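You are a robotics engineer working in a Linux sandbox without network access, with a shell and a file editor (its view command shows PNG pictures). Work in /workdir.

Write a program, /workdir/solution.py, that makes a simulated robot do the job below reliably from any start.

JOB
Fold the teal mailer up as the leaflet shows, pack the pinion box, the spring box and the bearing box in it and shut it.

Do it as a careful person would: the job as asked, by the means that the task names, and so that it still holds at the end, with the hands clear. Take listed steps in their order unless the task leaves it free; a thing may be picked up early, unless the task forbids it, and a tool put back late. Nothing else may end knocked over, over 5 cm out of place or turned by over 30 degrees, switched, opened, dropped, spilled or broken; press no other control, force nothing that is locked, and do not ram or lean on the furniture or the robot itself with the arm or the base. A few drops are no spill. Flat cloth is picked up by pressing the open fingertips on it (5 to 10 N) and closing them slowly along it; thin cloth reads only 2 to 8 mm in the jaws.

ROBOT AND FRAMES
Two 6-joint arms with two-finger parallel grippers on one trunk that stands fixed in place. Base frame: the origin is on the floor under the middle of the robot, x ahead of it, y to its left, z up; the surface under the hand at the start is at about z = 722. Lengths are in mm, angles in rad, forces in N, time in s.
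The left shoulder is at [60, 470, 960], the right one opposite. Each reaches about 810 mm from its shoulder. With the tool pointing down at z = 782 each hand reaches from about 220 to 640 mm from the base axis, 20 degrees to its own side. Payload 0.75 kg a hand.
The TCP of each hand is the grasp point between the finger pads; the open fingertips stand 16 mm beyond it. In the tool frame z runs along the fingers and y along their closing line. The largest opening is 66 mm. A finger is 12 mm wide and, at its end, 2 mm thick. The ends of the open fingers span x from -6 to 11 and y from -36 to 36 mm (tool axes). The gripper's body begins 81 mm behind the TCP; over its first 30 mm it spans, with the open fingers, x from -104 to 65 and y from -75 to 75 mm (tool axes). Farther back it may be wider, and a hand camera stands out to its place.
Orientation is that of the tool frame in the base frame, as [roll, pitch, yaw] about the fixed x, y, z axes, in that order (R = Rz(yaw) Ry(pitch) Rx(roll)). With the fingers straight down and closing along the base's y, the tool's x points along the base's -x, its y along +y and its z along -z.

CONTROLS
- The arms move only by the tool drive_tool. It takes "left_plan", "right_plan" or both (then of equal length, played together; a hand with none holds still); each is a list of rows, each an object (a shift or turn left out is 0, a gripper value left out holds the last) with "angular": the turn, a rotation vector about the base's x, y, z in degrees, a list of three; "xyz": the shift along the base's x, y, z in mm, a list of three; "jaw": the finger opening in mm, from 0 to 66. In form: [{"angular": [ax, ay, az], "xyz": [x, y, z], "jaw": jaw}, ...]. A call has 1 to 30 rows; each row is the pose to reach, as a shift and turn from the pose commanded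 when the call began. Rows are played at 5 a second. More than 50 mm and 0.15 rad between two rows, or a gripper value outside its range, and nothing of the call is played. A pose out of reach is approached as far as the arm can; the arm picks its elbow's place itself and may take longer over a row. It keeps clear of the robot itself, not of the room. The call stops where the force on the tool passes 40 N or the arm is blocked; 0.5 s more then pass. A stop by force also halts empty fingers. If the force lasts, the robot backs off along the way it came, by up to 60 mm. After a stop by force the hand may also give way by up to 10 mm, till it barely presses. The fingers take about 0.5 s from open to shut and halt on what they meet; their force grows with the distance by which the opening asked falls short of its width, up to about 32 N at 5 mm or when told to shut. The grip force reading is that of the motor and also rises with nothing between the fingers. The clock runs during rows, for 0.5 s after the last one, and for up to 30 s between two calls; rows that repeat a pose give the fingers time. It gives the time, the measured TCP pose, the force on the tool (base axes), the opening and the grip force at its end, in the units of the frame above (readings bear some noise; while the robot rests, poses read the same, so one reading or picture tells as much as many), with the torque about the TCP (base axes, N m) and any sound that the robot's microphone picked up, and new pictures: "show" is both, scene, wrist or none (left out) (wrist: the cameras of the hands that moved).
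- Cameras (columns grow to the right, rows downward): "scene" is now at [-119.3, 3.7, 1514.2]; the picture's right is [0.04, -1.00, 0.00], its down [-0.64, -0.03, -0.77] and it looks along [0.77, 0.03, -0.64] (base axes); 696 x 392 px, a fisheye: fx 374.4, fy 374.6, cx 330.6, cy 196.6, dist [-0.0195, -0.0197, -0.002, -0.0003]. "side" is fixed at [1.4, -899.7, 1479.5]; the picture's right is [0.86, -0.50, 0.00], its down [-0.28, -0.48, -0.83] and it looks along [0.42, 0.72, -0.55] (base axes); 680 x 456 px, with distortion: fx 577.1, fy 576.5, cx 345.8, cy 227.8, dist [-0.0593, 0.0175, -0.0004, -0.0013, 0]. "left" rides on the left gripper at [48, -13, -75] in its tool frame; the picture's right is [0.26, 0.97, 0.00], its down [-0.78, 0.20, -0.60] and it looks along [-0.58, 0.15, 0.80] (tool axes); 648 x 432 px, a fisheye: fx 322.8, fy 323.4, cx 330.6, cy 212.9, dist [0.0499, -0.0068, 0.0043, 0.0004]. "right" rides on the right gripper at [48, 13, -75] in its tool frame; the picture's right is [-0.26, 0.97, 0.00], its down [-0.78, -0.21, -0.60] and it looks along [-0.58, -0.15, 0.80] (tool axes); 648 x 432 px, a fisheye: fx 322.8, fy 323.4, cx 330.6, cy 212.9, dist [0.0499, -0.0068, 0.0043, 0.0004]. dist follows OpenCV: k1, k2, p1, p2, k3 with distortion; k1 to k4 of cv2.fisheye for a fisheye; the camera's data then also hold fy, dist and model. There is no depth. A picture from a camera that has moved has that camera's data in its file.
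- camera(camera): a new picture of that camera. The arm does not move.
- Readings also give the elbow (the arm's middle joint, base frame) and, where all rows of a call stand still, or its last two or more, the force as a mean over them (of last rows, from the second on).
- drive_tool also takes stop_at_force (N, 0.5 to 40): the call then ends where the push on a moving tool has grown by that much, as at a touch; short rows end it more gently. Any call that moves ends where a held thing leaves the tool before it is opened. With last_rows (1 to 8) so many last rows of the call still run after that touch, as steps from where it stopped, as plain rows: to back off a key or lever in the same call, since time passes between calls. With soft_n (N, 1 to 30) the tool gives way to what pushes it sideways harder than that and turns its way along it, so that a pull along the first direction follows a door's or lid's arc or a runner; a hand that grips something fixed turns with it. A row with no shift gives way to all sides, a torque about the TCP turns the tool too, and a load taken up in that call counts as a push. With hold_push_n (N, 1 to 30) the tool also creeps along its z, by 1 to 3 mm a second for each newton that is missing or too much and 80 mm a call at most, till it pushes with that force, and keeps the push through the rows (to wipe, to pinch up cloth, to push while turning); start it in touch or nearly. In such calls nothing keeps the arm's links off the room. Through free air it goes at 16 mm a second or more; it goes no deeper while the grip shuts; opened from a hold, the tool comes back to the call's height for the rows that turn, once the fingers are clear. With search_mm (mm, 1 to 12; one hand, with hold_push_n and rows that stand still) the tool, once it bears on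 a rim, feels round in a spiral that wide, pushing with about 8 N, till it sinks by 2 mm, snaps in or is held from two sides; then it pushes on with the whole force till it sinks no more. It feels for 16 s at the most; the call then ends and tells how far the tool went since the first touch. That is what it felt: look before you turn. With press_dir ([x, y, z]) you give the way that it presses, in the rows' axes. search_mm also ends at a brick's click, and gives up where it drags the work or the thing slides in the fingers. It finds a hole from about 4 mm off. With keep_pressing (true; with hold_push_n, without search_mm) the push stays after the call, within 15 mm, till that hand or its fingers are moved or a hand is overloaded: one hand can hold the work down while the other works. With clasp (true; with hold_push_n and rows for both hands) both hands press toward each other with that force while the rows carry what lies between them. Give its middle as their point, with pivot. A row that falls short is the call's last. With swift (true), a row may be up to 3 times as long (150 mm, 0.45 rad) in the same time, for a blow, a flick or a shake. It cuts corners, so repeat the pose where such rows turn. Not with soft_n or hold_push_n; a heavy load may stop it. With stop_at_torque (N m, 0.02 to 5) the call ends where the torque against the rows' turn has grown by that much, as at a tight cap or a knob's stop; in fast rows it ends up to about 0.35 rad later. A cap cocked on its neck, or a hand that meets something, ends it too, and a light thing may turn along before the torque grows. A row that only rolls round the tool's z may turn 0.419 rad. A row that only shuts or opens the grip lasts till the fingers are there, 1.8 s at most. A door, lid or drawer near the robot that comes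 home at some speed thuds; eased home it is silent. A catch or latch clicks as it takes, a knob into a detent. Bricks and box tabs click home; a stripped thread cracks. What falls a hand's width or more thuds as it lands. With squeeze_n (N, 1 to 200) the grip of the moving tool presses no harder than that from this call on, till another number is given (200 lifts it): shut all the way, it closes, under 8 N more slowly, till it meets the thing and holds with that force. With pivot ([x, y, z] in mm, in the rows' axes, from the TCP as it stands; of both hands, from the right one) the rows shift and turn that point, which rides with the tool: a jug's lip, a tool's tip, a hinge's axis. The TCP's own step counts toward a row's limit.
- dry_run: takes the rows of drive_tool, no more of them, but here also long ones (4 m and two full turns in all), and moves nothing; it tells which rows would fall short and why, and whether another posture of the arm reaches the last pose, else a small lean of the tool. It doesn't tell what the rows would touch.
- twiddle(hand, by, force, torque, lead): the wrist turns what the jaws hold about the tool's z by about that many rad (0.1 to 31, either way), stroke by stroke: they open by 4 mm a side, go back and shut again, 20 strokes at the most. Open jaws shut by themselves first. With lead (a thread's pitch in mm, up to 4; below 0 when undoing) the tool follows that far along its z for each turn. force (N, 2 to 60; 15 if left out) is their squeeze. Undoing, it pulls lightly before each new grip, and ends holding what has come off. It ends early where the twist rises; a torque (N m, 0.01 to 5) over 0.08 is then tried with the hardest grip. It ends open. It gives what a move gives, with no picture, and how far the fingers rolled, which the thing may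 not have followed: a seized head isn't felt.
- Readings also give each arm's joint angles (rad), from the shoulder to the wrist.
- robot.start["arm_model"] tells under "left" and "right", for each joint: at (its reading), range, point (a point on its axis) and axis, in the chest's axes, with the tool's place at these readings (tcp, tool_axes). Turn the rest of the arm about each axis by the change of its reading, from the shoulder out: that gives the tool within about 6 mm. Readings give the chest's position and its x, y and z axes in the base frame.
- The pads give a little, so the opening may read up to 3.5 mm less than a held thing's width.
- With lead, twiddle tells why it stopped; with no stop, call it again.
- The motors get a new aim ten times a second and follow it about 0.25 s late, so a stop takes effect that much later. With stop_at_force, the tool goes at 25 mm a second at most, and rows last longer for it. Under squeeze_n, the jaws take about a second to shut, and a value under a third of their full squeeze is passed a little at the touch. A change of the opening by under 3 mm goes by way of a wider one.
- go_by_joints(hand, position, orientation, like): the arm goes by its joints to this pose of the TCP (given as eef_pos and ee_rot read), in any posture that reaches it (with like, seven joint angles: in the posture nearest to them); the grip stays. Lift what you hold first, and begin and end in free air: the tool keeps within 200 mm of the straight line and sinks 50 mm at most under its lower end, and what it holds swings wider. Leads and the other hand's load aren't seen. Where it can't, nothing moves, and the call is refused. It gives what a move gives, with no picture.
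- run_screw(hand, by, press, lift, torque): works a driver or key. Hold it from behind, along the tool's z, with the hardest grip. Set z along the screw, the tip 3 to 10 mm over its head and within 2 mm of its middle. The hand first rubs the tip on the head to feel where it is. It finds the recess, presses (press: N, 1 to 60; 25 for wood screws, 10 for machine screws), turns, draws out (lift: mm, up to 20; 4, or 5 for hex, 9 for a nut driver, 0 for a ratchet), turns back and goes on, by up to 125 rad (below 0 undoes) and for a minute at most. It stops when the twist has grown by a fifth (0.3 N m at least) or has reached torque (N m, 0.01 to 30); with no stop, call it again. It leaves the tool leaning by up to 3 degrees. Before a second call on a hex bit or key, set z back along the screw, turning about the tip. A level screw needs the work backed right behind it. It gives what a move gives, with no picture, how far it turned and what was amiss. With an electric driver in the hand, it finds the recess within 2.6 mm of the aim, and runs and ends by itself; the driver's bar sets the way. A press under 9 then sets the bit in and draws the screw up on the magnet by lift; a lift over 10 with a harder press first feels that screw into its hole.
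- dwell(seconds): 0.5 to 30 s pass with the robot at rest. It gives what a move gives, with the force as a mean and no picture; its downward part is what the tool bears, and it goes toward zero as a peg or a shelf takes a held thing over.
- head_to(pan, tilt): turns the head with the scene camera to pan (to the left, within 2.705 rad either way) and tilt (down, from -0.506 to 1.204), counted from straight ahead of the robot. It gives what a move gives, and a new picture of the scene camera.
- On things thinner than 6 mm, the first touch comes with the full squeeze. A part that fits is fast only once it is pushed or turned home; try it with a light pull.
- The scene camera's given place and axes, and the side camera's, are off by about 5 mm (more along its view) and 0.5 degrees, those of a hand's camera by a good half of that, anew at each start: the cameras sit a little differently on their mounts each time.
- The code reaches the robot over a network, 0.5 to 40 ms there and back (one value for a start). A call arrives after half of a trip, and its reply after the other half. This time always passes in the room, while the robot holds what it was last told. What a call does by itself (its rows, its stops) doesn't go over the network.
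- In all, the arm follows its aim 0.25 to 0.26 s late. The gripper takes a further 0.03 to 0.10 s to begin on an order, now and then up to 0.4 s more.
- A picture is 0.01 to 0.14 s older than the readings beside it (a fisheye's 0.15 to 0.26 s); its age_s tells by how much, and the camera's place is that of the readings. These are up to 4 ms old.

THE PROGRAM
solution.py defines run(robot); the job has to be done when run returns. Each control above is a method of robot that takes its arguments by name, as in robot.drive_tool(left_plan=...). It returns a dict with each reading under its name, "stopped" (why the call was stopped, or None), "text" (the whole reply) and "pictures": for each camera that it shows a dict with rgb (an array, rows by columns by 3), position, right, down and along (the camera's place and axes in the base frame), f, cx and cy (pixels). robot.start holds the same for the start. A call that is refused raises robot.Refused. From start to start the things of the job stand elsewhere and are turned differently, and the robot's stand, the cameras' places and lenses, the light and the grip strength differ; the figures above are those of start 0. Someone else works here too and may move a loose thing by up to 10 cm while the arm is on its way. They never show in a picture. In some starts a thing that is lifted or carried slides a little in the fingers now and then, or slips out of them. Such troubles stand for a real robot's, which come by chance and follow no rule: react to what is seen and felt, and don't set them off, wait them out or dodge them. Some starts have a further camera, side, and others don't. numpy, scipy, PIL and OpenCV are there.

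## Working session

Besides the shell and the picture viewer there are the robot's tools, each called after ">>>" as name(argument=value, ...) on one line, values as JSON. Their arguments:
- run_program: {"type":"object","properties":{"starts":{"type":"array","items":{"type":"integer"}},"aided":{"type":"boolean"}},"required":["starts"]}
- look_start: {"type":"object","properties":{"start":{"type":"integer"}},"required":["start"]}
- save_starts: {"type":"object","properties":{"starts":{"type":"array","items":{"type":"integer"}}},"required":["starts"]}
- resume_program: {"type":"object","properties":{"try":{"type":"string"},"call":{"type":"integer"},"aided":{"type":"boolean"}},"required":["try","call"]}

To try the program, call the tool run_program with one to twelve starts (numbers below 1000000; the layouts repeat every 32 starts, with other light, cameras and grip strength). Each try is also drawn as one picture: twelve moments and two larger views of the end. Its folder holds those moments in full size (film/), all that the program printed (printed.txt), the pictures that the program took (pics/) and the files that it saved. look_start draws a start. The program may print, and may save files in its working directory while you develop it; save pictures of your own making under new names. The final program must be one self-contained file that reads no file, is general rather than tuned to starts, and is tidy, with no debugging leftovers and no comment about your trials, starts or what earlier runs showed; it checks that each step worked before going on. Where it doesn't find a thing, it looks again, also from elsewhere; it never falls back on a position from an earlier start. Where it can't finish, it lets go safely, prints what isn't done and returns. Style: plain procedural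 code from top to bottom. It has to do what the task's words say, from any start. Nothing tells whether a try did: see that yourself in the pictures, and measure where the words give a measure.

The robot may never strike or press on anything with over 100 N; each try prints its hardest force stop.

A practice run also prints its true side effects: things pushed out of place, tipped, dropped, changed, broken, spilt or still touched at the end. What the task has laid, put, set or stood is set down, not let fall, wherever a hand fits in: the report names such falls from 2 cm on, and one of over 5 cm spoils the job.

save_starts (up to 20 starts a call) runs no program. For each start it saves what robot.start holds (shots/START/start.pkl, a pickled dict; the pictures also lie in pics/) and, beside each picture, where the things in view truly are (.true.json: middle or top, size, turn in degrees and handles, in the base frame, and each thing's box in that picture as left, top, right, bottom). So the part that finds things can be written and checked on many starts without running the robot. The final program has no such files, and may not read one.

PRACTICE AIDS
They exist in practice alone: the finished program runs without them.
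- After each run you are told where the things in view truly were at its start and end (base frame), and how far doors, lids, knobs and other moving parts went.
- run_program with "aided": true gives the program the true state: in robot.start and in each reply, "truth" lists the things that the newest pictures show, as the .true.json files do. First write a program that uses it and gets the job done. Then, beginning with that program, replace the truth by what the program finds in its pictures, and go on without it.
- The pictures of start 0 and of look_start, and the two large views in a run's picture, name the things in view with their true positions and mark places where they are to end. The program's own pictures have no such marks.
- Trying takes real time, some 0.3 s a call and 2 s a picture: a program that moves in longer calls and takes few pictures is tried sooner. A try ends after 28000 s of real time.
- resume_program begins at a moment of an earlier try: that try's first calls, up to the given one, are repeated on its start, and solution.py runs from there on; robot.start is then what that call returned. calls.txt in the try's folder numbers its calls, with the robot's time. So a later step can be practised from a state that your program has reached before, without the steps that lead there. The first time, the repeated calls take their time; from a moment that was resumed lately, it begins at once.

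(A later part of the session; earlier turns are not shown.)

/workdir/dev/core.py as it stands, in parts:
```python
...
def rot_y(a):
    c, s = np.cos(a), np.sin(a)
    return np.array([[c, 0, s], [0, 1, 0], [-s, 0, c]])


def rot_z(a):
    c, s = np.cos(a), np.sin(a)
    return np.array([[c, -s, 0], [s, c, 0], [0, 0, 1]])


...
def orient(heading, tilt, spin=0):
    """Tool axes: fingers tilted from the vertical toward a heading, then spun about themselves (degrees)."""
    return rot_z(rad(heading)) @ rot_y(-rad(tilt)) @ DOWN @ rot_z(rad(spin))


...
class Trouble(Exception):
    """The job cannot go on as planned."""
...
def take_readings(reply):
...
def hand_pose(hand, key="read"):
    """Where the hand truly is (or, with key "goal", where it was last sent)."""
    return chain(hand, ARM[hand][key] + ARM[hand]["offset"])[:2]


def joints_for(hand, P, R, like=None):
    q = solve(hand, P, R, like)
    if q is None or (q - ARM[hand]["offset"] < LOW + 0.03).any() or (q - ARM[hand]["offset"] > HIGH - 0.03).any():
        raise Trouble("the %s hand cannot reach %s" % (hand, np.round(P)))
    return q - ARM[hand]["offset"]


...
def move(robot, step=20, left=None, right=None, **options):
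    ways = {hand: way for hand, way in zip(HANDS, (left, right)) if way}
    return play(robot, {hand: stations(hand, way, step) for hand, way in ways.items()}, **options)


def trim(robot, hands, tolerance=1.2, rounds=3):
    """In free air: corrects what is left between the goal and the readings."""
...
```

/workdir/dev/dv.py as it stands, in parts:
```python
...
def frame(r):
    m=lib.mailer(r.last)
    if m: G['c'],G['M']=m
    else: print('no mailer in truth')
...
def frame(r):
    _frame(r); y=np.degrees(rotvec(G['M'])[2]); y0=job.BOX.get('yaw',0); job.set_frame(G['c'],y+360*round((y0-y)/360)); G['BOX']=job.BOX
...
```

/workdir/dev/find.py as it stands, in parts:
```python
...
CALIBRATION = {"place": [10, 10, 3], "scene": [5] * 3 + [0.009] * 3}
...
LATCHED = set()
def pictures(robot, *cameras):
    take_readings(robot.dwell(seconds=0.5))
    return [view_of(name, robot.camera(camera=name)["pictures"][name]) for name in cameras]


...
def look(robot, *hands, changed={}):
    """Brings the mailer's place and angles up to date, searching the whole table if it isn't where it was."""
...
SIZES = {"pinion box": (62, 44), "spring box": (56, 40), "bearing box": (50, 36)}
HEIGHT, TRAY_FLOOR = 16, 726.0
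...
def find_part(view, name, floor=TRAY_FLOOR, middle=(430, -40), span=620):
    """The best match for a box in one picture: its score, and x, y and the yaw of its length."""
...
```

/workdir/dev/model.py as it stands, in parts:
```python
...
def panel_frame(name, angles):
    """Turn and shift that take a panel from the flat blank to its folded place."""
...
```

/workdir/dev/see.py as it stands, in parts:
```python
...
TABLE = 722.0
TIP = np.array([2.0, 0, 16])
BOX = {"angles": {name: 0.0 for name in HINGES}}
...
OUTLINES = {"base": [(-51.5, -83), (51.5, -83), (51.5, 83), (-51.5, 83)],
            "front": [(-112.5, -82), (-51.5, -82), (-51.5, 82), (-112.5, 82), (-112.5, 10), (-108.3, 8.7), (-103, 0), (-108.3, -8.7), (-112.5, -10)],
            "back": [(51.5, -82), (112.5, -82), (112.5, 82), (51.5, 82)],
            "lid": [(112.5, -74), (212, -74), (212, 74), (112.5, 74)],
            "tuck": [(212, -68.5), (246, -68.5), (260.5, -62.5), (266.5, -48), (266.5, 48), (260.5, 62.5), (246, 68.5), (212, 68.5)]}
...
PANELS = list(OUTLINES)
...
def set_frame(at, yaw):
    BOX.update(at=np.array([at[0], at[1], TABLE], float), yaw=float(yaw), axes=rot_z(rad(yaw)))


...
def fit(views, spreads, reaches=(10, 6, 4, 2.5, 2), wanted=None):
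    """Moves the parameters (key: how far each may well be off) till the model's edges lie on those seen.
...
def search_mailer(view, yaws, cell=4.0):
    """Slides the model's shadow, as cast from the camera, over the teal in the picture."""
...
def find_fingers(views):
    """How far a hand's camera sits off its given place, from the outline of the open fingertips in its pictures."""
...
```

```bash
cd /workdir; cat > dev/job.py <<'E'
from find import *


def say(*a): pass


# ---------------------------------------------------------------- moving about the mailer
ROOM = {}
PARK = {"left": (np.array([350.0, 290, 985]), orient(-75, 0)), "right": (np.array([350.0, -250, 985]), orient(75, 0))}


def tip_to(p, R, jaw=None, push=None, finger=0.0, free=False):
    """A leg that takes a fingertip (finger mm along the closing line) to p, all in the mailer's frame."""
    M = BOX["axes"]
    return BOX["at"] + M @ (np.array(p, float) - R @ (TIP + finger * Y)), M @ R, jaw, None if push is None else M @ push, free


def tip_now(hand, finger=0.0):
    P, R = hand_pose(hand)
    return BOX["axes"].T @ (P + R @ (TIP + finger * Y) - BOX["at"])


def on_panel(name, p, angles=None):
    turn, shift = panel_frame(name, angles or BOX["angles"])
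    return turn @ np.array(p, float) + shift


def park(robot, *hands):
    move(robot, step=40, **{hand: [(*PARK[hand], 66, None, True)] for hand in hands})


def arrive(robot, hand, hover, via=(), changed={}):
    """Goes to a hover pose and looks from there; follows a mailer that isn't where it was."""
    for _ in range(3):
        leg = hover()
        move(robot, step=40, **{hand: [*via, leg]})
        look(robot, hand, changed=changed)
        if np.linalg.norm(hover()[0] - leg[0]) < 15:
            return
        via = ()
    raise Trouble("the mailer does not lie still")


def within_room(at, yaw):
    """The nearest place where the mailer, turned that way, keeps off the leaflet and the tray."""
    points = np.vstack([on_panel(name, [*corner, 0]) for name in PANELS for corner in OUTLINES[name]]) @ rot_z(rad(yaw)).T
    x, low = min(at[0], ROOM["far"] - points[:, 0].max()), points[points[:, 2] < 30]
    return np.array([x, max(at[1], (np.interp(x + low[:, 0], *ROOM["tray"]) + 9 - low[:, 1]).max())])


def lies_at(goal, yaw, reach=14, turn=6):
    return np.linalg.norm(BOX["at"][:2] - within_room(goal, yaw)) < reach and abs(BOX["yaw"] - yaw) < turn


def carry(robot, leg, goal, yaw, middle=None):
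    """Slides the gripped mailer over the table; leg gives the grip in the mailer's frame."""
    start, yaw0, way = BOX["at"][:2], BOX["yaw"], []
    shares, places = ([0, 1], [start, goal]) if middle is None else ([0, 0.35, 0.65, 1], [start, middle, middle, goal])
    count = int(np.clip(abs(yaw - yaw0) / 7, 10, 26))
    for t in np.arange(1, count + 1) / count:
        turned = yaw0 + (yaw - yaw0) * t
        set_frame(within_room([np.interp(t, shares, v) for v in zip(*places)], turned), turned)
        way.append(leg())
    move(robot, step=14, left=way)


def press_down(robot, hand, p, R, hover, force):
    """The shut fingers press the mailer on the table, and stay there."""
    arrive(robot, hand, lambda: tip_to(p + hover, R, 0, free=True))
    move(robot, step=30, **{hand: [tip_to(p + 8 * Z, R)]})
    trim(robot, [hand], 2)
    move(robot, step=5, **{hand: [tip_to(p, R), tip_to(p, R, push=-force * Z)]})
    BOX["hold"] = hand, p, R


def hold_base(robot, x, y, heading, spin, force=20):
    R = orient(heading - BOX["yaw"], 46, spin)
    press_down(robot, "right", np.array([x, y, 4.0]), R, 70 * Z - 30 * R[:, 2], force)


def hold_wall(robot, side, hand, x=-20, y=60, tilt=62, force=26):
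    s = SIDES[side]
    press_down(robot, hand, np.array([x, s * y, 65.0]), orient(-90 * s, tilt, 90 * s), np.array([0, 30 * s, 50]), force)


def unhold(robot):
    if "hold" in BOX:
        hand, p, R = BOX.pop("hold")
        move(robot, step=20, **{hand: [tip_to(p + 6 * Z, R), tip_to(p + 15 * Z - 60 * R[:, 2], R), tip_to(p + 70 * Z - 80 * R[:, 2], R)]})


# ---------------------------------------------------------------- lifting flat card
def clamp_lift(robot, name, across, length, flip=1, top=38):
    """One finger presses at the hinge, the other on the flap's edge; rolling the hand tips the flap up."""
    _, out, distance = HINGES[name]
    hinge, span = out * distance + across + 3 * Z, min(66, length + 10)
    inside, level, press = span - length - 2.5, np.degrees(2.4 / span), -18 * Z

    def leg(lift, tilt, jaw, width, push=None, free=False):
        R = orient(np.degrees(np.arctan2(-out[1], -out[0])), tilt, 90 * flip)
        return tip_to(hinge - out * inside + lift * Z, R, jaw, push, flip * width / 2, free)

    arrive(robot, "left", lambda: leg(70, level, span, span, free=True))
    move(robot, step=30, left=[leg(6, level, span, span)])
    trim(robot, ["left"])
    move(robot, step=4, left=[leg(0, level, span, span), leg(0, level, span, span, press)])
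    move(robot, step=4, left=[leg(0, level, span - 14, span - 2.5, press)] * 2, squeeze_n=10)
    width = ARM["left"]["width"]
    say(robot, "clamped", "left")
    move(robot, step=12, left=[leg(0, -t, span - 14, width, press) for t in np.linspace(0, top, 5)[1:]])
    say(robot, "rolled", "left")
    move(robot, step=15, squeeze_n=200, left=[leg(0.5, -top, span - 14, width), leg(2, -top, span, width),
                                              leg(15, -top, span, width), leg(60, 0, span, width)])
    look(robot, "left", changed={name: (0, 25)})


def ear_leg(lift, jaw=None, angle=0, push=None, free=False):
    """Both fingers on the edges of the left back ear, which turns with the back wall."""
    turn, shift = panel_frame("back", {"back": angle})
    return tip_to(turn @ [81.7, 102, 1.8 + lift] + shift, turn @ orient(180, 2.5, -90), jaw, push, free=free)


def take_ear(robot):
    """Lifts the ear a little, if need be, and grips it across its width."""
    for attempt in range(3):
        if attempt or BOX["angles"]["left back ear"] < 7:
            clamp_lift(robot, "left back ear", 77 * X, 49.5)
        arrive(robot, "left", lambda: ear_leg(55, 66, free=True))
        move(robot, step=25, left=[ear_leg(7)])
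        trim(robot, ["left"])
        move(robot, step=4, squeeze_n=20, left=[ear_leg(0, jaw, push=-2 * Z) for jaw in (66, 46, 46)])
        say(robot, "ear held", "left")
        if 50 < ARM["left"]["width"] < 61:
            return
        move(robot, step=20, left=[ear_leg(2, 66), ear_leg(55)])
    raise Trouble("the ear slips from the fingers")


def drag_by_ear(robot, goal, yaw):
    take_ear(robot)
    carry(robot, lambda: ear_leg(4), goal, yaw)
    say(robot, "carried", "left")
    move(robot, step=20, squeeze_n=200, left=[ear_leg(2), ear_leg(2, 66), ear_leg(2, 66), ear_leg(55)])
    look(robot, "left", "right")


def lift_by_ear(robot):
    take_ear(robot)
    move(robot, step=10, left=[ear_leg(1, None, angle) for angle in np.linspace(0, 50, 6)])
    say(robot, "lifted", "left")
    move(robot, step=12, squeeze_n=200, left=[ear_leg(1, None, 35), ear_leg(1, None, 22), ear_leg(2, 66, 22),
                                              ear_leg(2, 66, 22), ear_leg(70, 66, 22)])
    look(robot, "left", changed={"back": (0, 35)})


# ---------------------------------------------------------------- back wall and front wall
def on_wall(name, y, radius, angle):
    """A point on the outer face of the front or back wall, that far from its hinge."""
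    out = HINGES[name][1]
    return on_panel(name, out * (51.5 + radius) + y * Y, {name: angle})


def crease(robot, wall, leg, finger=0.0):
    """Presses an overfolded wall ever harder, till it is bent so far that it will stay upright."""
    out, angle = HINGES[wall][1], 140
    for force in (10, 16, 21, 25, 28, 30, 30, 32, 32, 32):
        slant = out * np.sin(rad(angle + 5)) + Z * (1 - np.cos(rad(angle + 5)))
        move(robot, step=5, left=[leg(angle, -force * slant / np.linalg.norm(slant))] * 6)
        p = tip_now("left", finger)
        angle = max(angle, np.degrees(np.arctan2(p[2] - 1.5, p @ out - 51.5)) + 3)
        say(robot, "crease %d %.0f" % (force, angle), "left")
        if angle >= 157:
            break
    return angle


def fold_back_wall(robot):
    """The shut fingers go under the tuck and sweep it over; then they slide down and crease the wall."""
    def leg(radius, angle, y=42, push=None, free=False):
        tilt = np.interp(angle, [10, 40, 120, 140], [45, 55, 55, 45])
        return tip_to(on_wall("back", y, radius, angle), orient(-105, tilt, -90), 0, push, 0, free)

    now = BOX["angles"]["back"]
    move(robot, step=40, left=[leg(185, now + 25, 150, free=True), leg(182, max(7, now - 18), 100), leg(180, max(6, now - 18), 55)])
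    sweep = ((178, 20), (175, 35), (172, 50), (170, 65), (168, 80), (165, 100), (150, 118))
    move(robot, step=22, left=[leg(radius, angle) for radius, angle in sweep if angle > now - 10])
    say(robot, "up", "left")
    move(robot, step=15, left=[leg(110, 128, 36), leg(75, 132, 30), leg(50, 134, 25), leg(50, 140, 25)])
    angle = crease(robot, "back", lambda angle, push: leg(50, angle, 25, push))
    move(robot, step=15, left=[leg(50, angle, 25), leg(50, 132, 25), leg(100, 125, 36), leg(150, 112), leg(165, 95),
                               leg(168, 75), leg(180, 68, 150)])
    park(robot, "left")
    BOX["angles"].update({"right back ear": -30, "left back ear": -30, "right wing": -15})
    look(robot, "left", changed={"back": (20, 105), "left back ear": (-45, 20), "right back ear": (-45, 5), "right wing": (-30, 5)})


def drag_by_tuck(robot, goal, yaw):
    def leg(lift, jaw=None, aside=0, free=False):
        return tip_to(on_panel("tuck", [244, 35 + aside, 1.5]) + lift * Z, orient(0, 0, 90), jaw, free=free)

    arrive(robot, "left", lambda: leg(0, 66, 75, True))
    move(robot, step=25, left=[leg(0), leg(0)])
    move(robot, left=[leg(0, 0)] * 2)
    say(robot, "tuck held", "left")
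    carry(robot, lambda: leg(4), goal, yaw)
    move(robot, step=20, left=[leg(0), leg(0, 50), leg(0, 66), leg(0, 66, 110)])
    park(robot, "left")
    look(robot, "left", "right")


def fold_front_wall(robot):
    """The near finger's pad scoops the wall's upper edge; past the upright, its tip creases the wall."""
    def leg(angle, push=None, back=0.0, lift=0.0, free=False):
        jaw, tilt = np.interp(angle, [60, 140], [66, 26]), np.interp(angle, [15, 90, 140], [3, 20, 33])
        p = on_wall("front", 24, 61 if angle < 70 else 49, angle)
        if angle < 70:
            p = p - rot_y(-rad(tilt)) @ Z * min(14, p[2] - 2.5)
        return tip_to(p - back * X + lift * Z, orient(0, tilt, 90), jaw, push, -jaw / 2, free)

    first = max(10, BOX["angles"]["front"] - 15)
    arrive(robot, "left", lambda: leg(first, None, 4, 60, True))
    move(robot, step=30, left=[leg(first, None, 4, 6)])
    trim(robot, ["left"])
    move(robot, step=8, left=[leg(first, None, 4)] + [leg(a) for a in (12, 17, 24, 32, 45, 60, 75, 95) if a > first])
    say(robot, "up", "left")
    move(robot, step=12, left=[leg(120), leg(140)])
    angle = crease(robot, "front", leg, -13)
    move(robot, step=12, left=[leg(a) for a in (angle, 140, 120, 95, 75)] + [leg(75, None, 5, 70)])
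    BOX["angles"].update({"right front ear": -35, "left front ear": -35})
    look(robot, "left", changed={"front": (5, 105), "left front ear": (-45, 5), "right front ear": (-45, 5)})


def square_walls(robot):
    """Nudges the front wall, and the back wall by the tuck, to the upright."""
    def leg(x, z, free=False):
        return tip_to([x, 20, z], orient(0, 12, 90), 0, free=free)

    move(robot, step=40, left=[leg(-80, 150, True), leg(-80, 45)])
    move(robot, step=6, left=[leg(-51, 45)])
    say(robot, "front squared", "left")
    move(robot, step=30, left=[leg(-75, 45), leg(-75, 180), leg(-40, 245), leg(110, 245), leg(115, 200)])
    move(robot, step=12, left=[leg(25, 200)])
    say(robot, "back squared", "left")
    move(robot, step=30, left=[leg(70, 200), leg(70, 245)])
    park(robot, "left")
    look(robot, "left", changed={"back": (75, 100), "front": (75, 100)})


# ---------------------------------------------------------------- side walls
LEAN = 12


def fold_ear(robot, side, wall):
    """The shut fingers push an ear far round and keep it there a while, so that it stays square."""
    s, e, ear = SIDES[side], 1 if wall == "back" else -1, "%s %s ear" % (side, wall)

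    def leg(angle, away=0, free=False):
        p = on_panel(ear, [e * 69.5, s * 113.5, -3], {wall: 88, ear: max(angle, 0)}) + min(angle, 0) * np.array([-e, s * 0.15, 0])
        heading = np.interp(angle, [10, 120], [-102, -62] if wall == "back" else [-85, -95])
        R = orient(s * heading, np.interp(angle, [10, 120], [45, 50]), s * e * 90)
        return tip_to(p + away * np.array([0, s * 0.6, 0.8]), R, 0, free=free)

    first = np.clip(BOX["angles"][ear] - 20, -55, 40)
    via = tip_to([-20, s * 220, 200], orient(-90 * s, 20, 0), 0, free=True)
    move(robot, step=40, left=[via, leg(first, 70, True), leg(first)])
    trim(robot, ["left"], 2)
    move(robot, step=12, left=[leg(a) for a in range(0, 121, 20) if a > first])
    move(robot, step=8, left=[leg(a) for a in (135, 146, 154, 154)])
    say(robot, "ear over", "left")
    take_readings(robot.dwell(seconds=12))
    move(robot, step=15, left=[leg(a) for a in (130, 105, 80, 55)] + [leg(55, 90), via])
    look(robot, "left", changed={ear: (-45, 100)})


def flap_leg(side, y, z, tilt, jaw, finger, lean, swing=0, push=None, free=False):
    """The outer (finger 1) or inner (-1) fingertip at y, z in the side flap's cross section."""
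    s = SIDES[side]
    R = rot_y(-rad(lean)) @ orient((swing - 90) * s, tilt, 90 * s)
    return tip_to([-12, s * y, z], R, jaw, push, -s * finger * jaw / 2, free)


def curl(radius, angle):
    """y, z of a point on the inner wall, bent that far from the upright outer wall."""
    bend, a = rad(min(angle, 90)), rad(angle)
    return (83.3 - 7 * np.sin(bend) - radius * np.sin(a) + 2 * np.cos(a), 62.7 + 7 * np.cos(bend) + radius * np.cos(a) + 2 * np.sin(a))


def raise_flap(robot, side):
    """Scoops the side flap up and curls it over once, so that it stays half raised."""
    def leg(y, z, free=False):
        return flap_leg(side, y, z, 45, 66, 1, np.interp(z, [30, 90], [0, 15]), free=free)

    def arc(angle, radius=112):
        return leg(83.3 + radius * np.cos(rad(angle)), 1.5 + radius * np.sin(rad(angle)))

    move(robot, step=40, left=[leg(230, 70, True), leg(222, 8)])
    trim(robot, ["left"], 2)
    move(robot, step=7, left=[leg(216, 2), arc(0.5, 113), arc(10), arc(20)])
    say(robot, "scooped", "left")
    move(robot, step=15, left=[arc(a) for a in (35, 50, 65, 80)] + [leg(*curl(43, 0))])
    move(robot, step=12, left=[leg(*curl(43, a)) for a in (25, 50, 75, 100)])
    say(robot, "curled", "left")
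    move(robot, step=20, left=[leg(*curl(43, a)) for a in (70, 35, 0)] + [arc(70), arc(52), leg(185, 110), leg(185, 160)])
    park(robot, "left")
    BOX["angles"].update({side + " top": 22, side + " inner": 22})
    look(robot, "left", changed={side + " outer": (0, 55)})


def roll_flap(robot, side):
    """The open jaws roll the inner wall over the ears and down; a pinch then snaps its tabs home."""
    def leg(y, z, jaw=50, finger=-1, tilt=8, push=None, free=False):
        return flap_leg(side, y, z, tilt, jaw, finger, LEAN, np.interp(y, [100, 185], [0, 25]), push, free)

    move(robot, step=40, left=[leg(185, 150, free=True), leg(170, 85)])
    trim(robot, ["left"], 2)
    move(robot, step=15, left=[leg(135, 88), leg(110, 100), leg(*curl(41, 0))])
    move(robot, step=10, left=[leg(*curl(41, a), 58) for a in (25, 50, 70)] + [leg(99, 68, 60, 1), leg(99, 55, 60, 1)])
    say(robot, "die", "left")
    move(robot, step=6, left=[leg(87, 48, 48, 1, 5), leg(86, 38, 40, 1, 2), leg(86, 29, 31, 1, 0), leg(86, 17, 31, 1, 0)])
    say(robot, "down", "left")
    move(robot, step=3, left=[leg(85.5, 18, jaw, 1, 0) for jaw in (25, 19, 13)])
    move(robot, step=3, left=[leg(80, 19, 0, 0, 0)] * 3, squeeze_n=200)
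    say(robot, "pinched", "left")
    move(robot, step=2, left=[leg(80, 19, 0, 0, 0)] * 3 + [leg(80, 5, 0, 0, 0)], squeeze_n=10)
    say(robot, "dragged", "left")
    shut = ARM["left"]["width"] < 12
    move(robot, step=8, left=[leg(80, 24, 30, 0, 0)] * 2 + [leg(80, 80, 30, 0, 0), leg(78.5, 72, 0, 0, 0)], squeeze_n=200)
    trim(robot, ["left"])
    move(robot, step=3, left=[leg(78.5, 64, 0, 0, 0, -9 * Z)] * 2)
    say(robot, "seated", "left")
    move(robot, step=20, left=[leg(80, 85, 0, 0, 0), leg(150, 150, 0, 0, 0)])
    park(robot, "left")
    if shut:
        finished = {side + " " + part: angle for part, angle in (("outer", 90), ("top", 92), ("inner", 88), ("front ear", 90), ("back ear", 90))}
        BOX["angles"].update(finished)
        LATCHED.update(finished)
    look(robot, "left")


def turn_round(robot, side, goal, yaw, middle):
    """Takes the mailer by a finished side wall and slides it round."""
    def leg(z, jaw):
        return flap_leg(side, 80, z, 0, jaw, 0, LEAN)

    def above(free=False):
        return tip_to([-12, 80 * SIDES[side], 232], orient(-90 * SIDES[side], 0, 90 * SIDES[side]), 40, free=free)

    arrive(robot, "left", lambda: leg(150, 40), [above(True)])
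    move(robot, step=30, left=[leg(75, 40)])
    trim(robot, ["left"], 2)
    move(robot, step=20, left=[leg(35, 40), leg(35, 0), leg(35, 0)])
    say(robot, "wall held", "left")
    carry(robot, lambda: leg(37, 0), goal, yaw, middle)
    say(robot, "turned", "left")
    move(robot, step=20, left=[leg(35, 0), leg(35, 40), leg(35, 40), leg(110, 40), above()])
    park(robot, "left")
    look(robot, "left", "right")


# ---------------------------------------------------------------- the lid
def fold_wing(robot, side):
    """One finger sweeps a wing forward, the other backs the lid; they pinch the crease and ease off."""
    s = SIDES[side]

    def leg(angle, force=0, away=0.0, jaw=None, free=False):
        jaw, a = jaw or np.interp(angle, [90, 120, 150], [62, 54, 30]), rad(angle)
        along, normal = np.array([-np.sin(a), s * np.cos(a), 0]), np.array([np.cos(a), s * np.sin(a), 0])
        rest = on_panel("lid", [166, 0, 1.5])[0]
        x = np.interp(angle, [0, 40, 90, 120], [rest, rest - 6, rest - 5, 53]) if force else np.interp(angle, [60, 120], [rest, 53])
        p = np.array([x, s * 72.5, 116]) + np.interp(angle, [-60, 0], [46, 37]) * along + 2 * normal
        return tip_to(p + away * np.array([0, s * 0.8, 0.6]), orient(-90 * s, 55, 0), jaw, -force * normal, -s * jaw / 2, free)

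    first = np.clip(BOX["angles"][side + " wing"] - 35, -60, 55)
    via = tip_to([0, 200 * s, 190], orient(-90 * s, 40, 0), 62, free=True)
    arrive(robot, side, lambda: leg(first, away=70, free=True), [via])
    move(robot, step=25, **{side: [leg(first)]})
    trim(robot, [side], 2)
    sweep = [leg(a, np.interp(a, [-30, 40, 130, 150], [0.1, 4, 4, 1])) for a in (-30, 0, 30, 60, 90, 110, 130, 150) if a > first]
    move(robot, step=10, **{side: sweep})
    say(robot, "wing 150", side)
    move(robot, step=8, **{side: [leg(163, jaw=15)] * 3})
    say(robot, "wing pinched", side)
    take_readings(robot.dwell(seconds=10))
    move(robot, step=4, **{side: [leg(a) for a in (150, 135, 120, 105, 90, 75, 60)]})
    move(robot, step=25, **{side: [leg(60, away=70), via]})
    park(robot, side)
    look(robot, side, changed={side + " wing": (-20, 105)})


def bend_tuck(robot):
    """Pinches the upright tuck and tips it forward."""
    def leg(lid, tuck, reach=12, jaw=0, aside=0, free=False):
        p = on_panel("tuck", [212 + reach, 15 + aside, 1.5], {"back": 88, "lid": lid, "tuck": tuck})
        return tip_to(p, orient(0, lid + tuck, 90), jaw, free=free)

    arrive(robot, "left", lambda: leg(0, 0, 30, 62, 95, True))
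    move(robot, step=25, left=[leg(0, 0, 30, 62), leg(0, 0, 12, 62)])
    trim(robot, ["left"], 2)
    move(robot, step=20, left=[leg(0, 0)] * 2)
    say(robot, "tuck held", "left")
    move(robot, step=12, left=[leg(-t * 18, t * 100) for t in (0.25, 0.5, 0.75, 1, 1)])
    say(robot, "tuck bent", "left")
    move(robot, step=12, left=[leg(0, 72), leg(0, 70, 12, 44), leg(0, 62, 12, 44), leg(0, 60, 75, 44)])
    look(robot, "left", changed={"tuck": (0, 70)})


def shut_lid(robot):
    """The front finger draws the lid down by its tuck and steers that behind the front wall; the rear one presses it home."""
    def by_tuck(lid, tuck, tilt, jaw=66, force=0):
        p = on_panel("tuck", [240, 15, -0.5], {"back": 91, "lid": lid, "tuck": tuck})
        toward = np.array([51.5, 15, 62.5]) - p
        return tip_to(p, orient(0, tilt, 90), jaw, force * toward / np.linalg.norm(toward), -jaw / 2)

    def by_both(lid, tuck, reach, span):
        angles = {"back": 88, "lid": lid, "tuck": tuck}
        front, rear = on_panel("tuck", [212 + reach, 15, 0], angles), on_panel("lid", [112.5 + span, 15, 0], angles)
        line = rear - front
        return tip_to((front + rear) / 2, orient(0, np.degrees(np.arctan2(line[2], line[0])), 90), np.linalg.norm(line), -2 * Z)

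    def by_lid(lid, reach, tilt, jaw, force):
        turn, shift = panel_frame("lid", {"back": 91, "lid": lid})
        return tip_to(turn @ [112.5 + reach, 15, 0] + shift, orient(0, tilt, 90), jaw, force * turn[:, 2], jaw / 2)

    move(robot, step=30, left=[tip_to([0, 15, 235], orient(0, 30, 90), 66),
                               tip_to([50, 15, 225], orient(0, 20, 90), 66, finger=-33), by_tuck(-12, 49, 20)])
    trim(robot, ["left"], 2)
    move(robot, step=12, left=[by_tuck(5, 49, 15), by_tuck(22, 49, 10, 66, 1), by_tuck(36, 52, 3, 66, 1), by_tuck(42, 75, -3, 62, 2)])
    say(robot, "tuck 75", "left")
    for state in ((49, 96, 28, 54), (53, 108, 28, 60), (58, 115, 28, 62), (66, 115, 26, 64), (73, 110, 22, 66)):
        move(robot, step=8, left=[by_both(*state)])
        say(robot, "corner %s" % (state,), "left")
    for state in ((72, 66, 15, 60, 2), (80, 70, 5, 66, 3), (90, 74, 0, 66, 4), (92, 74, 0, 66, 10)):
        move(robot, step=10, left=[by_lid(*state)])
        say(robot, "lid %s" % (state,), "left")
    move(robot, step=10, left=[tip_to([-20, 15, 160], orient(0, 0, 90), 66, finger=33)])
    park(robot, "left")
    BOX["angles"]["tuck"] = 88
    look(robot, "left", changed={"lid": (0, 95)})


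# ---------------------------------------------------------------- packing
PARTS = {}


def over_part(pose, z, R, jaw, free=False):
    return np.array([pose[0], pose[1], z]) - R @ TIP, R, jaw, None, free


def grips(name, pose):
    """Ways to take a box, each as tool axes and the width between the pads: first across its width, then along its length."""
    heading, (length, width) = pose[2] % 180, SIZES[name]
    yield rot_y(rad(np.interp(pose[0], [255, 290], [7, 0]))) @ orient(heading, 18, 180), width
    for lean in (20, 33, 42):
        yield orient(heading, lean, 0), width
    for lean in (20, 33, 42):
        if length < 60:
            yield orient(heading - 90, lean, 0), length


def reachable_grip(name, pose):
    for rank, (R, width) in enumerate(grips(name, pose)):
        try:
            for z in (TRAY_FLOOR, TRAY_FLOOR + 70):
                joints_for("right", *over_part(pose, z, R, 66)[:2])
            return rank, R, width
        except Trouble:
            continue
    raise Trouble("the %s is out of reach" % name)


def seek_part(robot, name):
    """Finds a box in the scene picture, else from the right hand at several places."""
    score, pose = find_part(pictures(robot, "scene")[0], name)
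    for x, y in ((300, -150), (420, -150), (330, -30), (380, -280)):
        if score > 0.22:
            return pose
        move(robot, step=40, right=[(np.array([x, y, 985.0]), orient(0, 0), 66, None, True)])
        score, pose = max((find_part(view, name) for view in pictures(robot, "scene", "right")), key=lambda result: result[0])
    raise Trouble("the %s is not to be seen" % name)


def pick(robot, name):
    """Takes a box with the right hand, after a last look from just above it; gives the grip's rank and axes."""
    pose = seek_part(robot, name)
    for _ in range(6):
        rank, R, width = reachable_grip(name, pose)
        move(robot, step=40, right=[over_part(pose, TRAY_FLOOR + 65, R, 66, True)])
        score, now = find_part(pictures(robot, "right")[0], name, middle=pose[:2], span=260)
        spotted(robot, name, score, now)
        if score < 0.3:
            park(robot, "right")
            now = seek_part(robot, name)
        moved, pose = np.linalg.norm(now[:2] - pose[:2]), now
        if score < 0.3 or moved > 10:
            continue
        rank, R, width = reachable_grip(name, pose)
        move(robot, step=25, right=[over_part(pose, TRAY_FLOOR + 26, R, 66)])
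        trim(robot, ["right"])
        move(robot, step=8, squeeze_n=200, right=[over_part(pose, TRAY_FLOOR + 4, R, jaw) for jaw in (66, 66, width + 4, 0, 0)])
        say(robot, "picked", "right")
        if abs(ARM["right"]["width"] - width + 1.5) < 4:
            move(robot, step=15, right=[over_part(pose, TRAY_FLOOR + 40, R, 0)])
            return rank, R, pose
        move(robot, step=20, right=[over_part(pose, TRAY_FLOOR + 4, R, 66)] * 2 + [over_part(pose, TRAY_FLOOR + 65, R, 66)])
    raise Trouble("the %s cannot be gripped" % name)


def lay_in(robot, name, R, floor):
    """Carries the held box over the front wall and sets it down in the middle; tells whether it arrived."""
    R = BOX["axes"].T @ R
    R = rot_z(-np.arctan2(R[1, 2], R[0, 2]) if abs(R[0, 1]) > 2 else np.arctan2(R[0, 1], R[1, 1]) % np.pi - np.pi * (np.arctan2(R[0, 1], R[1, 1]) % np.pi > np.pi / 2)) @ R

    def leg(x, z, jaw=None):
        return tip_to([x, 0, z], R, jaw)

    move(robot, step=22, right=[leg(-110, 85), leg(-5, 85), leg(3, floor + 25)])
    held = ARM["right"]["width"] > SIZES[name][1] - 8
    if held:
        trim(robot, ["right"])
        move(robot, step=5, right=[leg(3, floor + 4)] * 2)
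        say(robot, "set", "right")
        move(robot, right=[leg(3, floor + 4, SIZES[name][1] + 14)] * 3)
    move(robot, step=20, right=[leg(-5, 85, SIZES[name][1] + 14), leg(-10, 110, 66)])
    score, pose = find_part(pictures(robot, "right")[0], name, TABLE + floor, BOX["at"][:2], 120)
    spotted(robot, name, score, pose)
    move(robot, step=30, right=[leg(-110, 135)])
    return score > 0.3


def spotted(*a): pass
E
python3 - <<'E'
s=open('/workdir/dev/job.py').read()
a=s.index("    R = rot_z(-np.arctan2(R[1, 2]"); b=s.index("\n",a)
s=s[:a]+"    R = rot_z(np.arctan(R[0, 1] / R[1, 1])) @ R"+s[b:]
open('/workdir/dev/job.py','w').write(s)
E
cat > dev/main.py <<'E'
from job import *

# ---------------------------------------------------------------- the steps
VIEWPOINTS = {"left": ((0, 60, -90, 0, 0), (60, 0, 0, 0, 0), (30, 60, -90, 42, 90), (30, 30, 90, 0, 0),
                       (-20, 0, 0, 15, 90), (60, 60, -100, 42, -90), (40, 0, 180, 0, 0)),
              "right": ((0, -30, 75, 10, 0), (30, -60, 85, 42, 90), (60, -60, 10, 0, 0), (30, -140, 90, 18, 180),
                        (30, -60, 90, 42, -90), (0, -120, 0, 10, -90))}


def survey(robot):
    """Finds the blank, measures the errors of arms and cameras on its outline, and notes where the tray is."""
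    park(robot, "left", "right")
    for pan, tilt in ((0.1, 0.95), (0.5, 0.85), (-0.4, 0.85), (0.1, 0.6), (None, None)):
        if pan is None:
            raise Trouble("the blank is not to be seen")
        robot.head_to(pan=pan, tilt=tilt)
        scene = pictures(robot, "scene")[0]
        set_frame((400, 120), 0)
        if search_mailer(scene, np.arange(-180, 180, 6)) > 0.55:
            break
    fit([scene], {"place": [10, 10, 5], "scene": CALIBRATION["scene"]})
    views = []
    for hand in HANDS:
        own = []
        for dx, dy, *way in VIEWPOINTS[hand]:
            R = orient(*way)
            P = np.array([max(BOX["at"][0], 340) + dx, BOX["at"][1] + dy, TABLE]) - R @ ([48, 0, -75] + 250 * np.array([-0.6, 0, 0.8]))
            try:
                move(robot, step=45, **{hand: [(P + max(0, 300 - P[0]) * X, R, 66, None, True)]})
            except Trouble:
                continue
            own += pictures(robot, hand)
        ARM[hand]["mount"][:3] = find_fingers(own)
        views += own
        park(robot, hand)
    share = fit(views + [scene], CALIBRATION, (25, 15, 8, 5, 3, 2, 2)).sum(1)
    calibrated(robot, views + [scene], share)
    places = np.array([seek_part(robot, name)[:2] for name in SIZES])
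    slope, level = np.polyfit(places[:, 0], places[:, 1], 1)
    ends = places[:, 0].mean() + np.array([-230, -135, 125, 220])
    ROOM["tray"] = ends, slope * ends + level + 50 * np.hypot(1, slope) - [95, 0, 0, 95]
    ROOM["far"] = max(596, max((BOX["axes"] @ [*corner, 0])[0] for name in PANELS for corner in OUTLINES[name]) + BOX["at"][0])


def calibrated(*a): pass


def insist(robot, what, done, step, *arguments, tries=3):
    """Repeats a step till the pictures show that it has worked."""
    for _ in range(tries):
        if done():
            return
        step(robot, *arguments)
    if not done():
        raise Trouble(what)


def bent(name, least):
    return lambda: BOX["angles"][name] >= least


def lay_out(robot):
    insist(robot, "the blank does not follow", lambda: lies_at((330, 85), 20), drag_by_ear, (330, 85), 20)


def back_wall(robot):
    hold_base(robot, -33, -77, 72, 0, 18)
    insist(robot, "the back wall stays flat", bent("back", 12), lift_by_ear)
    insist(robot, "the back wall does not stay up", bent("back", 80), fold_back_wall)
    unhold(robot)
    park(robot, "right")


def move_up(robot):
    insist(robot, "the mailer does not follow", lambda: lies_at((388, 85), -3), drag_by_tuck, (394, 85), -3)


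def front_wall(robot):
    insist(robot, "the front wall stays flat", bent("front", 7), clamp_lift, "front", 30 * Y, 61, 1, 35)
    hold_base(robot, 26, -52, 80, 90, 22)
    insist(robot, "the front wall does not stay up", bent("front", 78), fold_front_wall)
    unhold(robot)


def ears(robot, side):
    if side == "left":
        hold_base(robot, 0, -45, 80, 90)
    else:
        hold_wall(robot, "left", "right")
    across, top = (-30, 38) if side == "left" else (-15, 33)
    insist(robot, "the side flap stays flat", bent(side + " inner", 7), clamp_lift, side + " inner", across * X, 59.5, SIDES[side], top)
    for wall in ("back", "front"):
        insist(robot, "an ear does not stay in", bent("%s %s ear" % (side, wall), 72), fold_ear, side, wall)


def side_wall(robot, side):
    insist(robot, "the side flap stays down", bent(side + " outer", 25), raise_flap, side)
    insist(robot, "the walls are not upright", lambda: min(BOX["angles"]["front"], BOX["angles"]["back"]) >= 84, square_walls)
    insist(robot, "the side wall does not latch", lambda: side + " inner" in LATCHED, roll_flap, side, tries=1)
    unhold(robot)
    park(robot, "right")


def turn(robot, side, goal, yaw, middle):
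    insist(robot, "the mailer does not turn", lambda: lies_at(goal, yaw, 20, 8), turn_round, side, goal, yaw, middle)


def pack(robot):
    floor, free = 3, None
    for name in SIZES:
        for attempt in range(5):
            rank, R, pose = pick(robot, name)
            if rank and free is not None:
                R = rot_z(rad((free[2] - pose[2] + 90) % 180 - 90)) @ R
                move(robot, step=20, right=[over_part(free, TRAY_FLOOR + 40, R, 0), over_part(free, TRAY_FLOOR + 12, R, 0)])
                trim(robot, ["right"])
                move(robot, step=5, right=[over_part(free, TRAY_FLOOR + 4, R, jaw) for jaw in (0, 0, 66, 66, 66)])
                move(robot, step=25, right=[over_part(free, TRAY_FLOOR + 65, R, 66)])
            elif lay_in(robot, name, R, floor):
                floor, free = floor + HEIGHT, pose
                break
            park(robot, "right")
        else:
            raise Trouble("the %s does not arrive in the mailer" % name)
        park(robot, "right")


def wing(robot, side):
    other = "left" if side == "right" else "right"
    hold_wall(robot, other, other, -10, 81, 60, 24) if side == "left" else hold_wall(robot, other, other)
    insist(robot, "a wing does not stay in", bent(side + " wing", 87), fold_wing, side)
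    if side == "right":
        unhold(robot)
        park(robot, "left")


def close(robot):
    insist(robot, "the tuck stays straight", bent("tuck", 30), bend_tuck)
    insist(robot, "the lid does not stay shut", bent("lid", 84), shut_lid, tries=1)
    unhold(robot)
    park(robot, "right")


STEPS = (("finding the blank and the boxes", survey), ("laying the blank out", lay_out), ("the back wall", back_wall),
         ("moving the mailer up", move_up), ("the front wall", front_wall),
         ("the left ears", ears, "left"), ("the left wall", side_wall, "left"),
         ("turning the mailer round", turn, "left", (392, 105), 177, (368, 147)),
         ("the right ears", ears, "right"), ("the right wall", side_wall, "right"),
         ("turning it toward the tray", turn, "right", (362, 85), 90, (375, 100)), ("packing the boxes", pack),
         ("turning it back", turn, "left", (387, 100), 0, (375, 95)),
         ("the right wing", wing, "right"), ("the left wing", wing, "left"), ("shutting the lid", close))
E
```

```text
(no output)
```

```bash
cd /workdir; grep -n "def mailer" -A14 dev/lib.py | cut -c1-220; grep -n "def angles" -A4 dev/lib.py | cut -c1-220; ls runs/061_start7/pics | head -5;  python3 -c "
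import json; T=json.load(open('shots/7/pics/000_scene.true.json'))['things']
for t in T[:3]: print(t)"
```

```text
48:def mailer(r):
49-    for t in r['truth']:
50-        if t['name']=='teal mailer':
51-            c=np.array(t['centre']); c[2]=722; return c,rz(D(t['yaw']+90))
52-def skew(v): return np.array([[0,-v[2],v[1]],[v[2],0,-v[0]],[-v[1],v[0],0]])
53-CAL={}
54-def devcal(s):
55-    out=pickle.load(open('/workdir/dev/cal1.pkl','rb'))
56-    for h in SH:
57-        X=[];y=[]
58-        for a in out[s,h]:
59-            P,R,ax,pt=chain(h,a[0]); J=np.vstack([np.cross(ax,P-pt).T,ax.T*200])
60-            X.append(np.hstack([J*0.03,np.vstack([R,np.zeros((3,3))])*3,np.vstack([skew(R@[48,0,-75])@R,R*200])*0.006])); y.append(np.r_[a[3]-a[1],rv(a[4]@a[2].T)*200])
61-        X=np.vstack(X);y=np.concatenate(y); x=np.linalg.solve(X.T@X+np.eye(12),X.T@y); CAL[h]=(x[:6]*0.03,x[6:9]*3,x[9:]*0.006)
62-def to_read(h,P,R,like=None):
46:def angles(r):
47-    return {t['name'].replace('teal mailer ',''):t['now'] for t in r.get('truth',[]) if 'now' in t and abs(t['now'])>0.9}
48-def mailer(r):
49-    for t in r['truth']:
50-        if t['name']=='teal mailer':
380_side.json
380_side.png
389_side.json
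389_side.png
394_side.json
{'name': 'teal mailer', 'centre': [361.0, 133.0, 723.0], 'size': [166.0, 103.0, 3.0], 'yaw': -87.0, 'tilt': 0, 'foot_top_z': [722.0, 725.0], 'box': [151, 118, 224, 180]}
{'name': 'pinion box', 'centre': [329.0, -163.0, 734.0], 'size': [62.0, 44.0, 16.0], 'yaw': -90.0, 'tilt': 0, 'foot_top_z': [726.0, 742.0], 'box': [286, 99, 318, 124]}
{'name': 'teal mailer inside', 'top': [365.0, 134.0, 725.0], 'size': [122.0, 76.0], 'yaw': -87.0}
```

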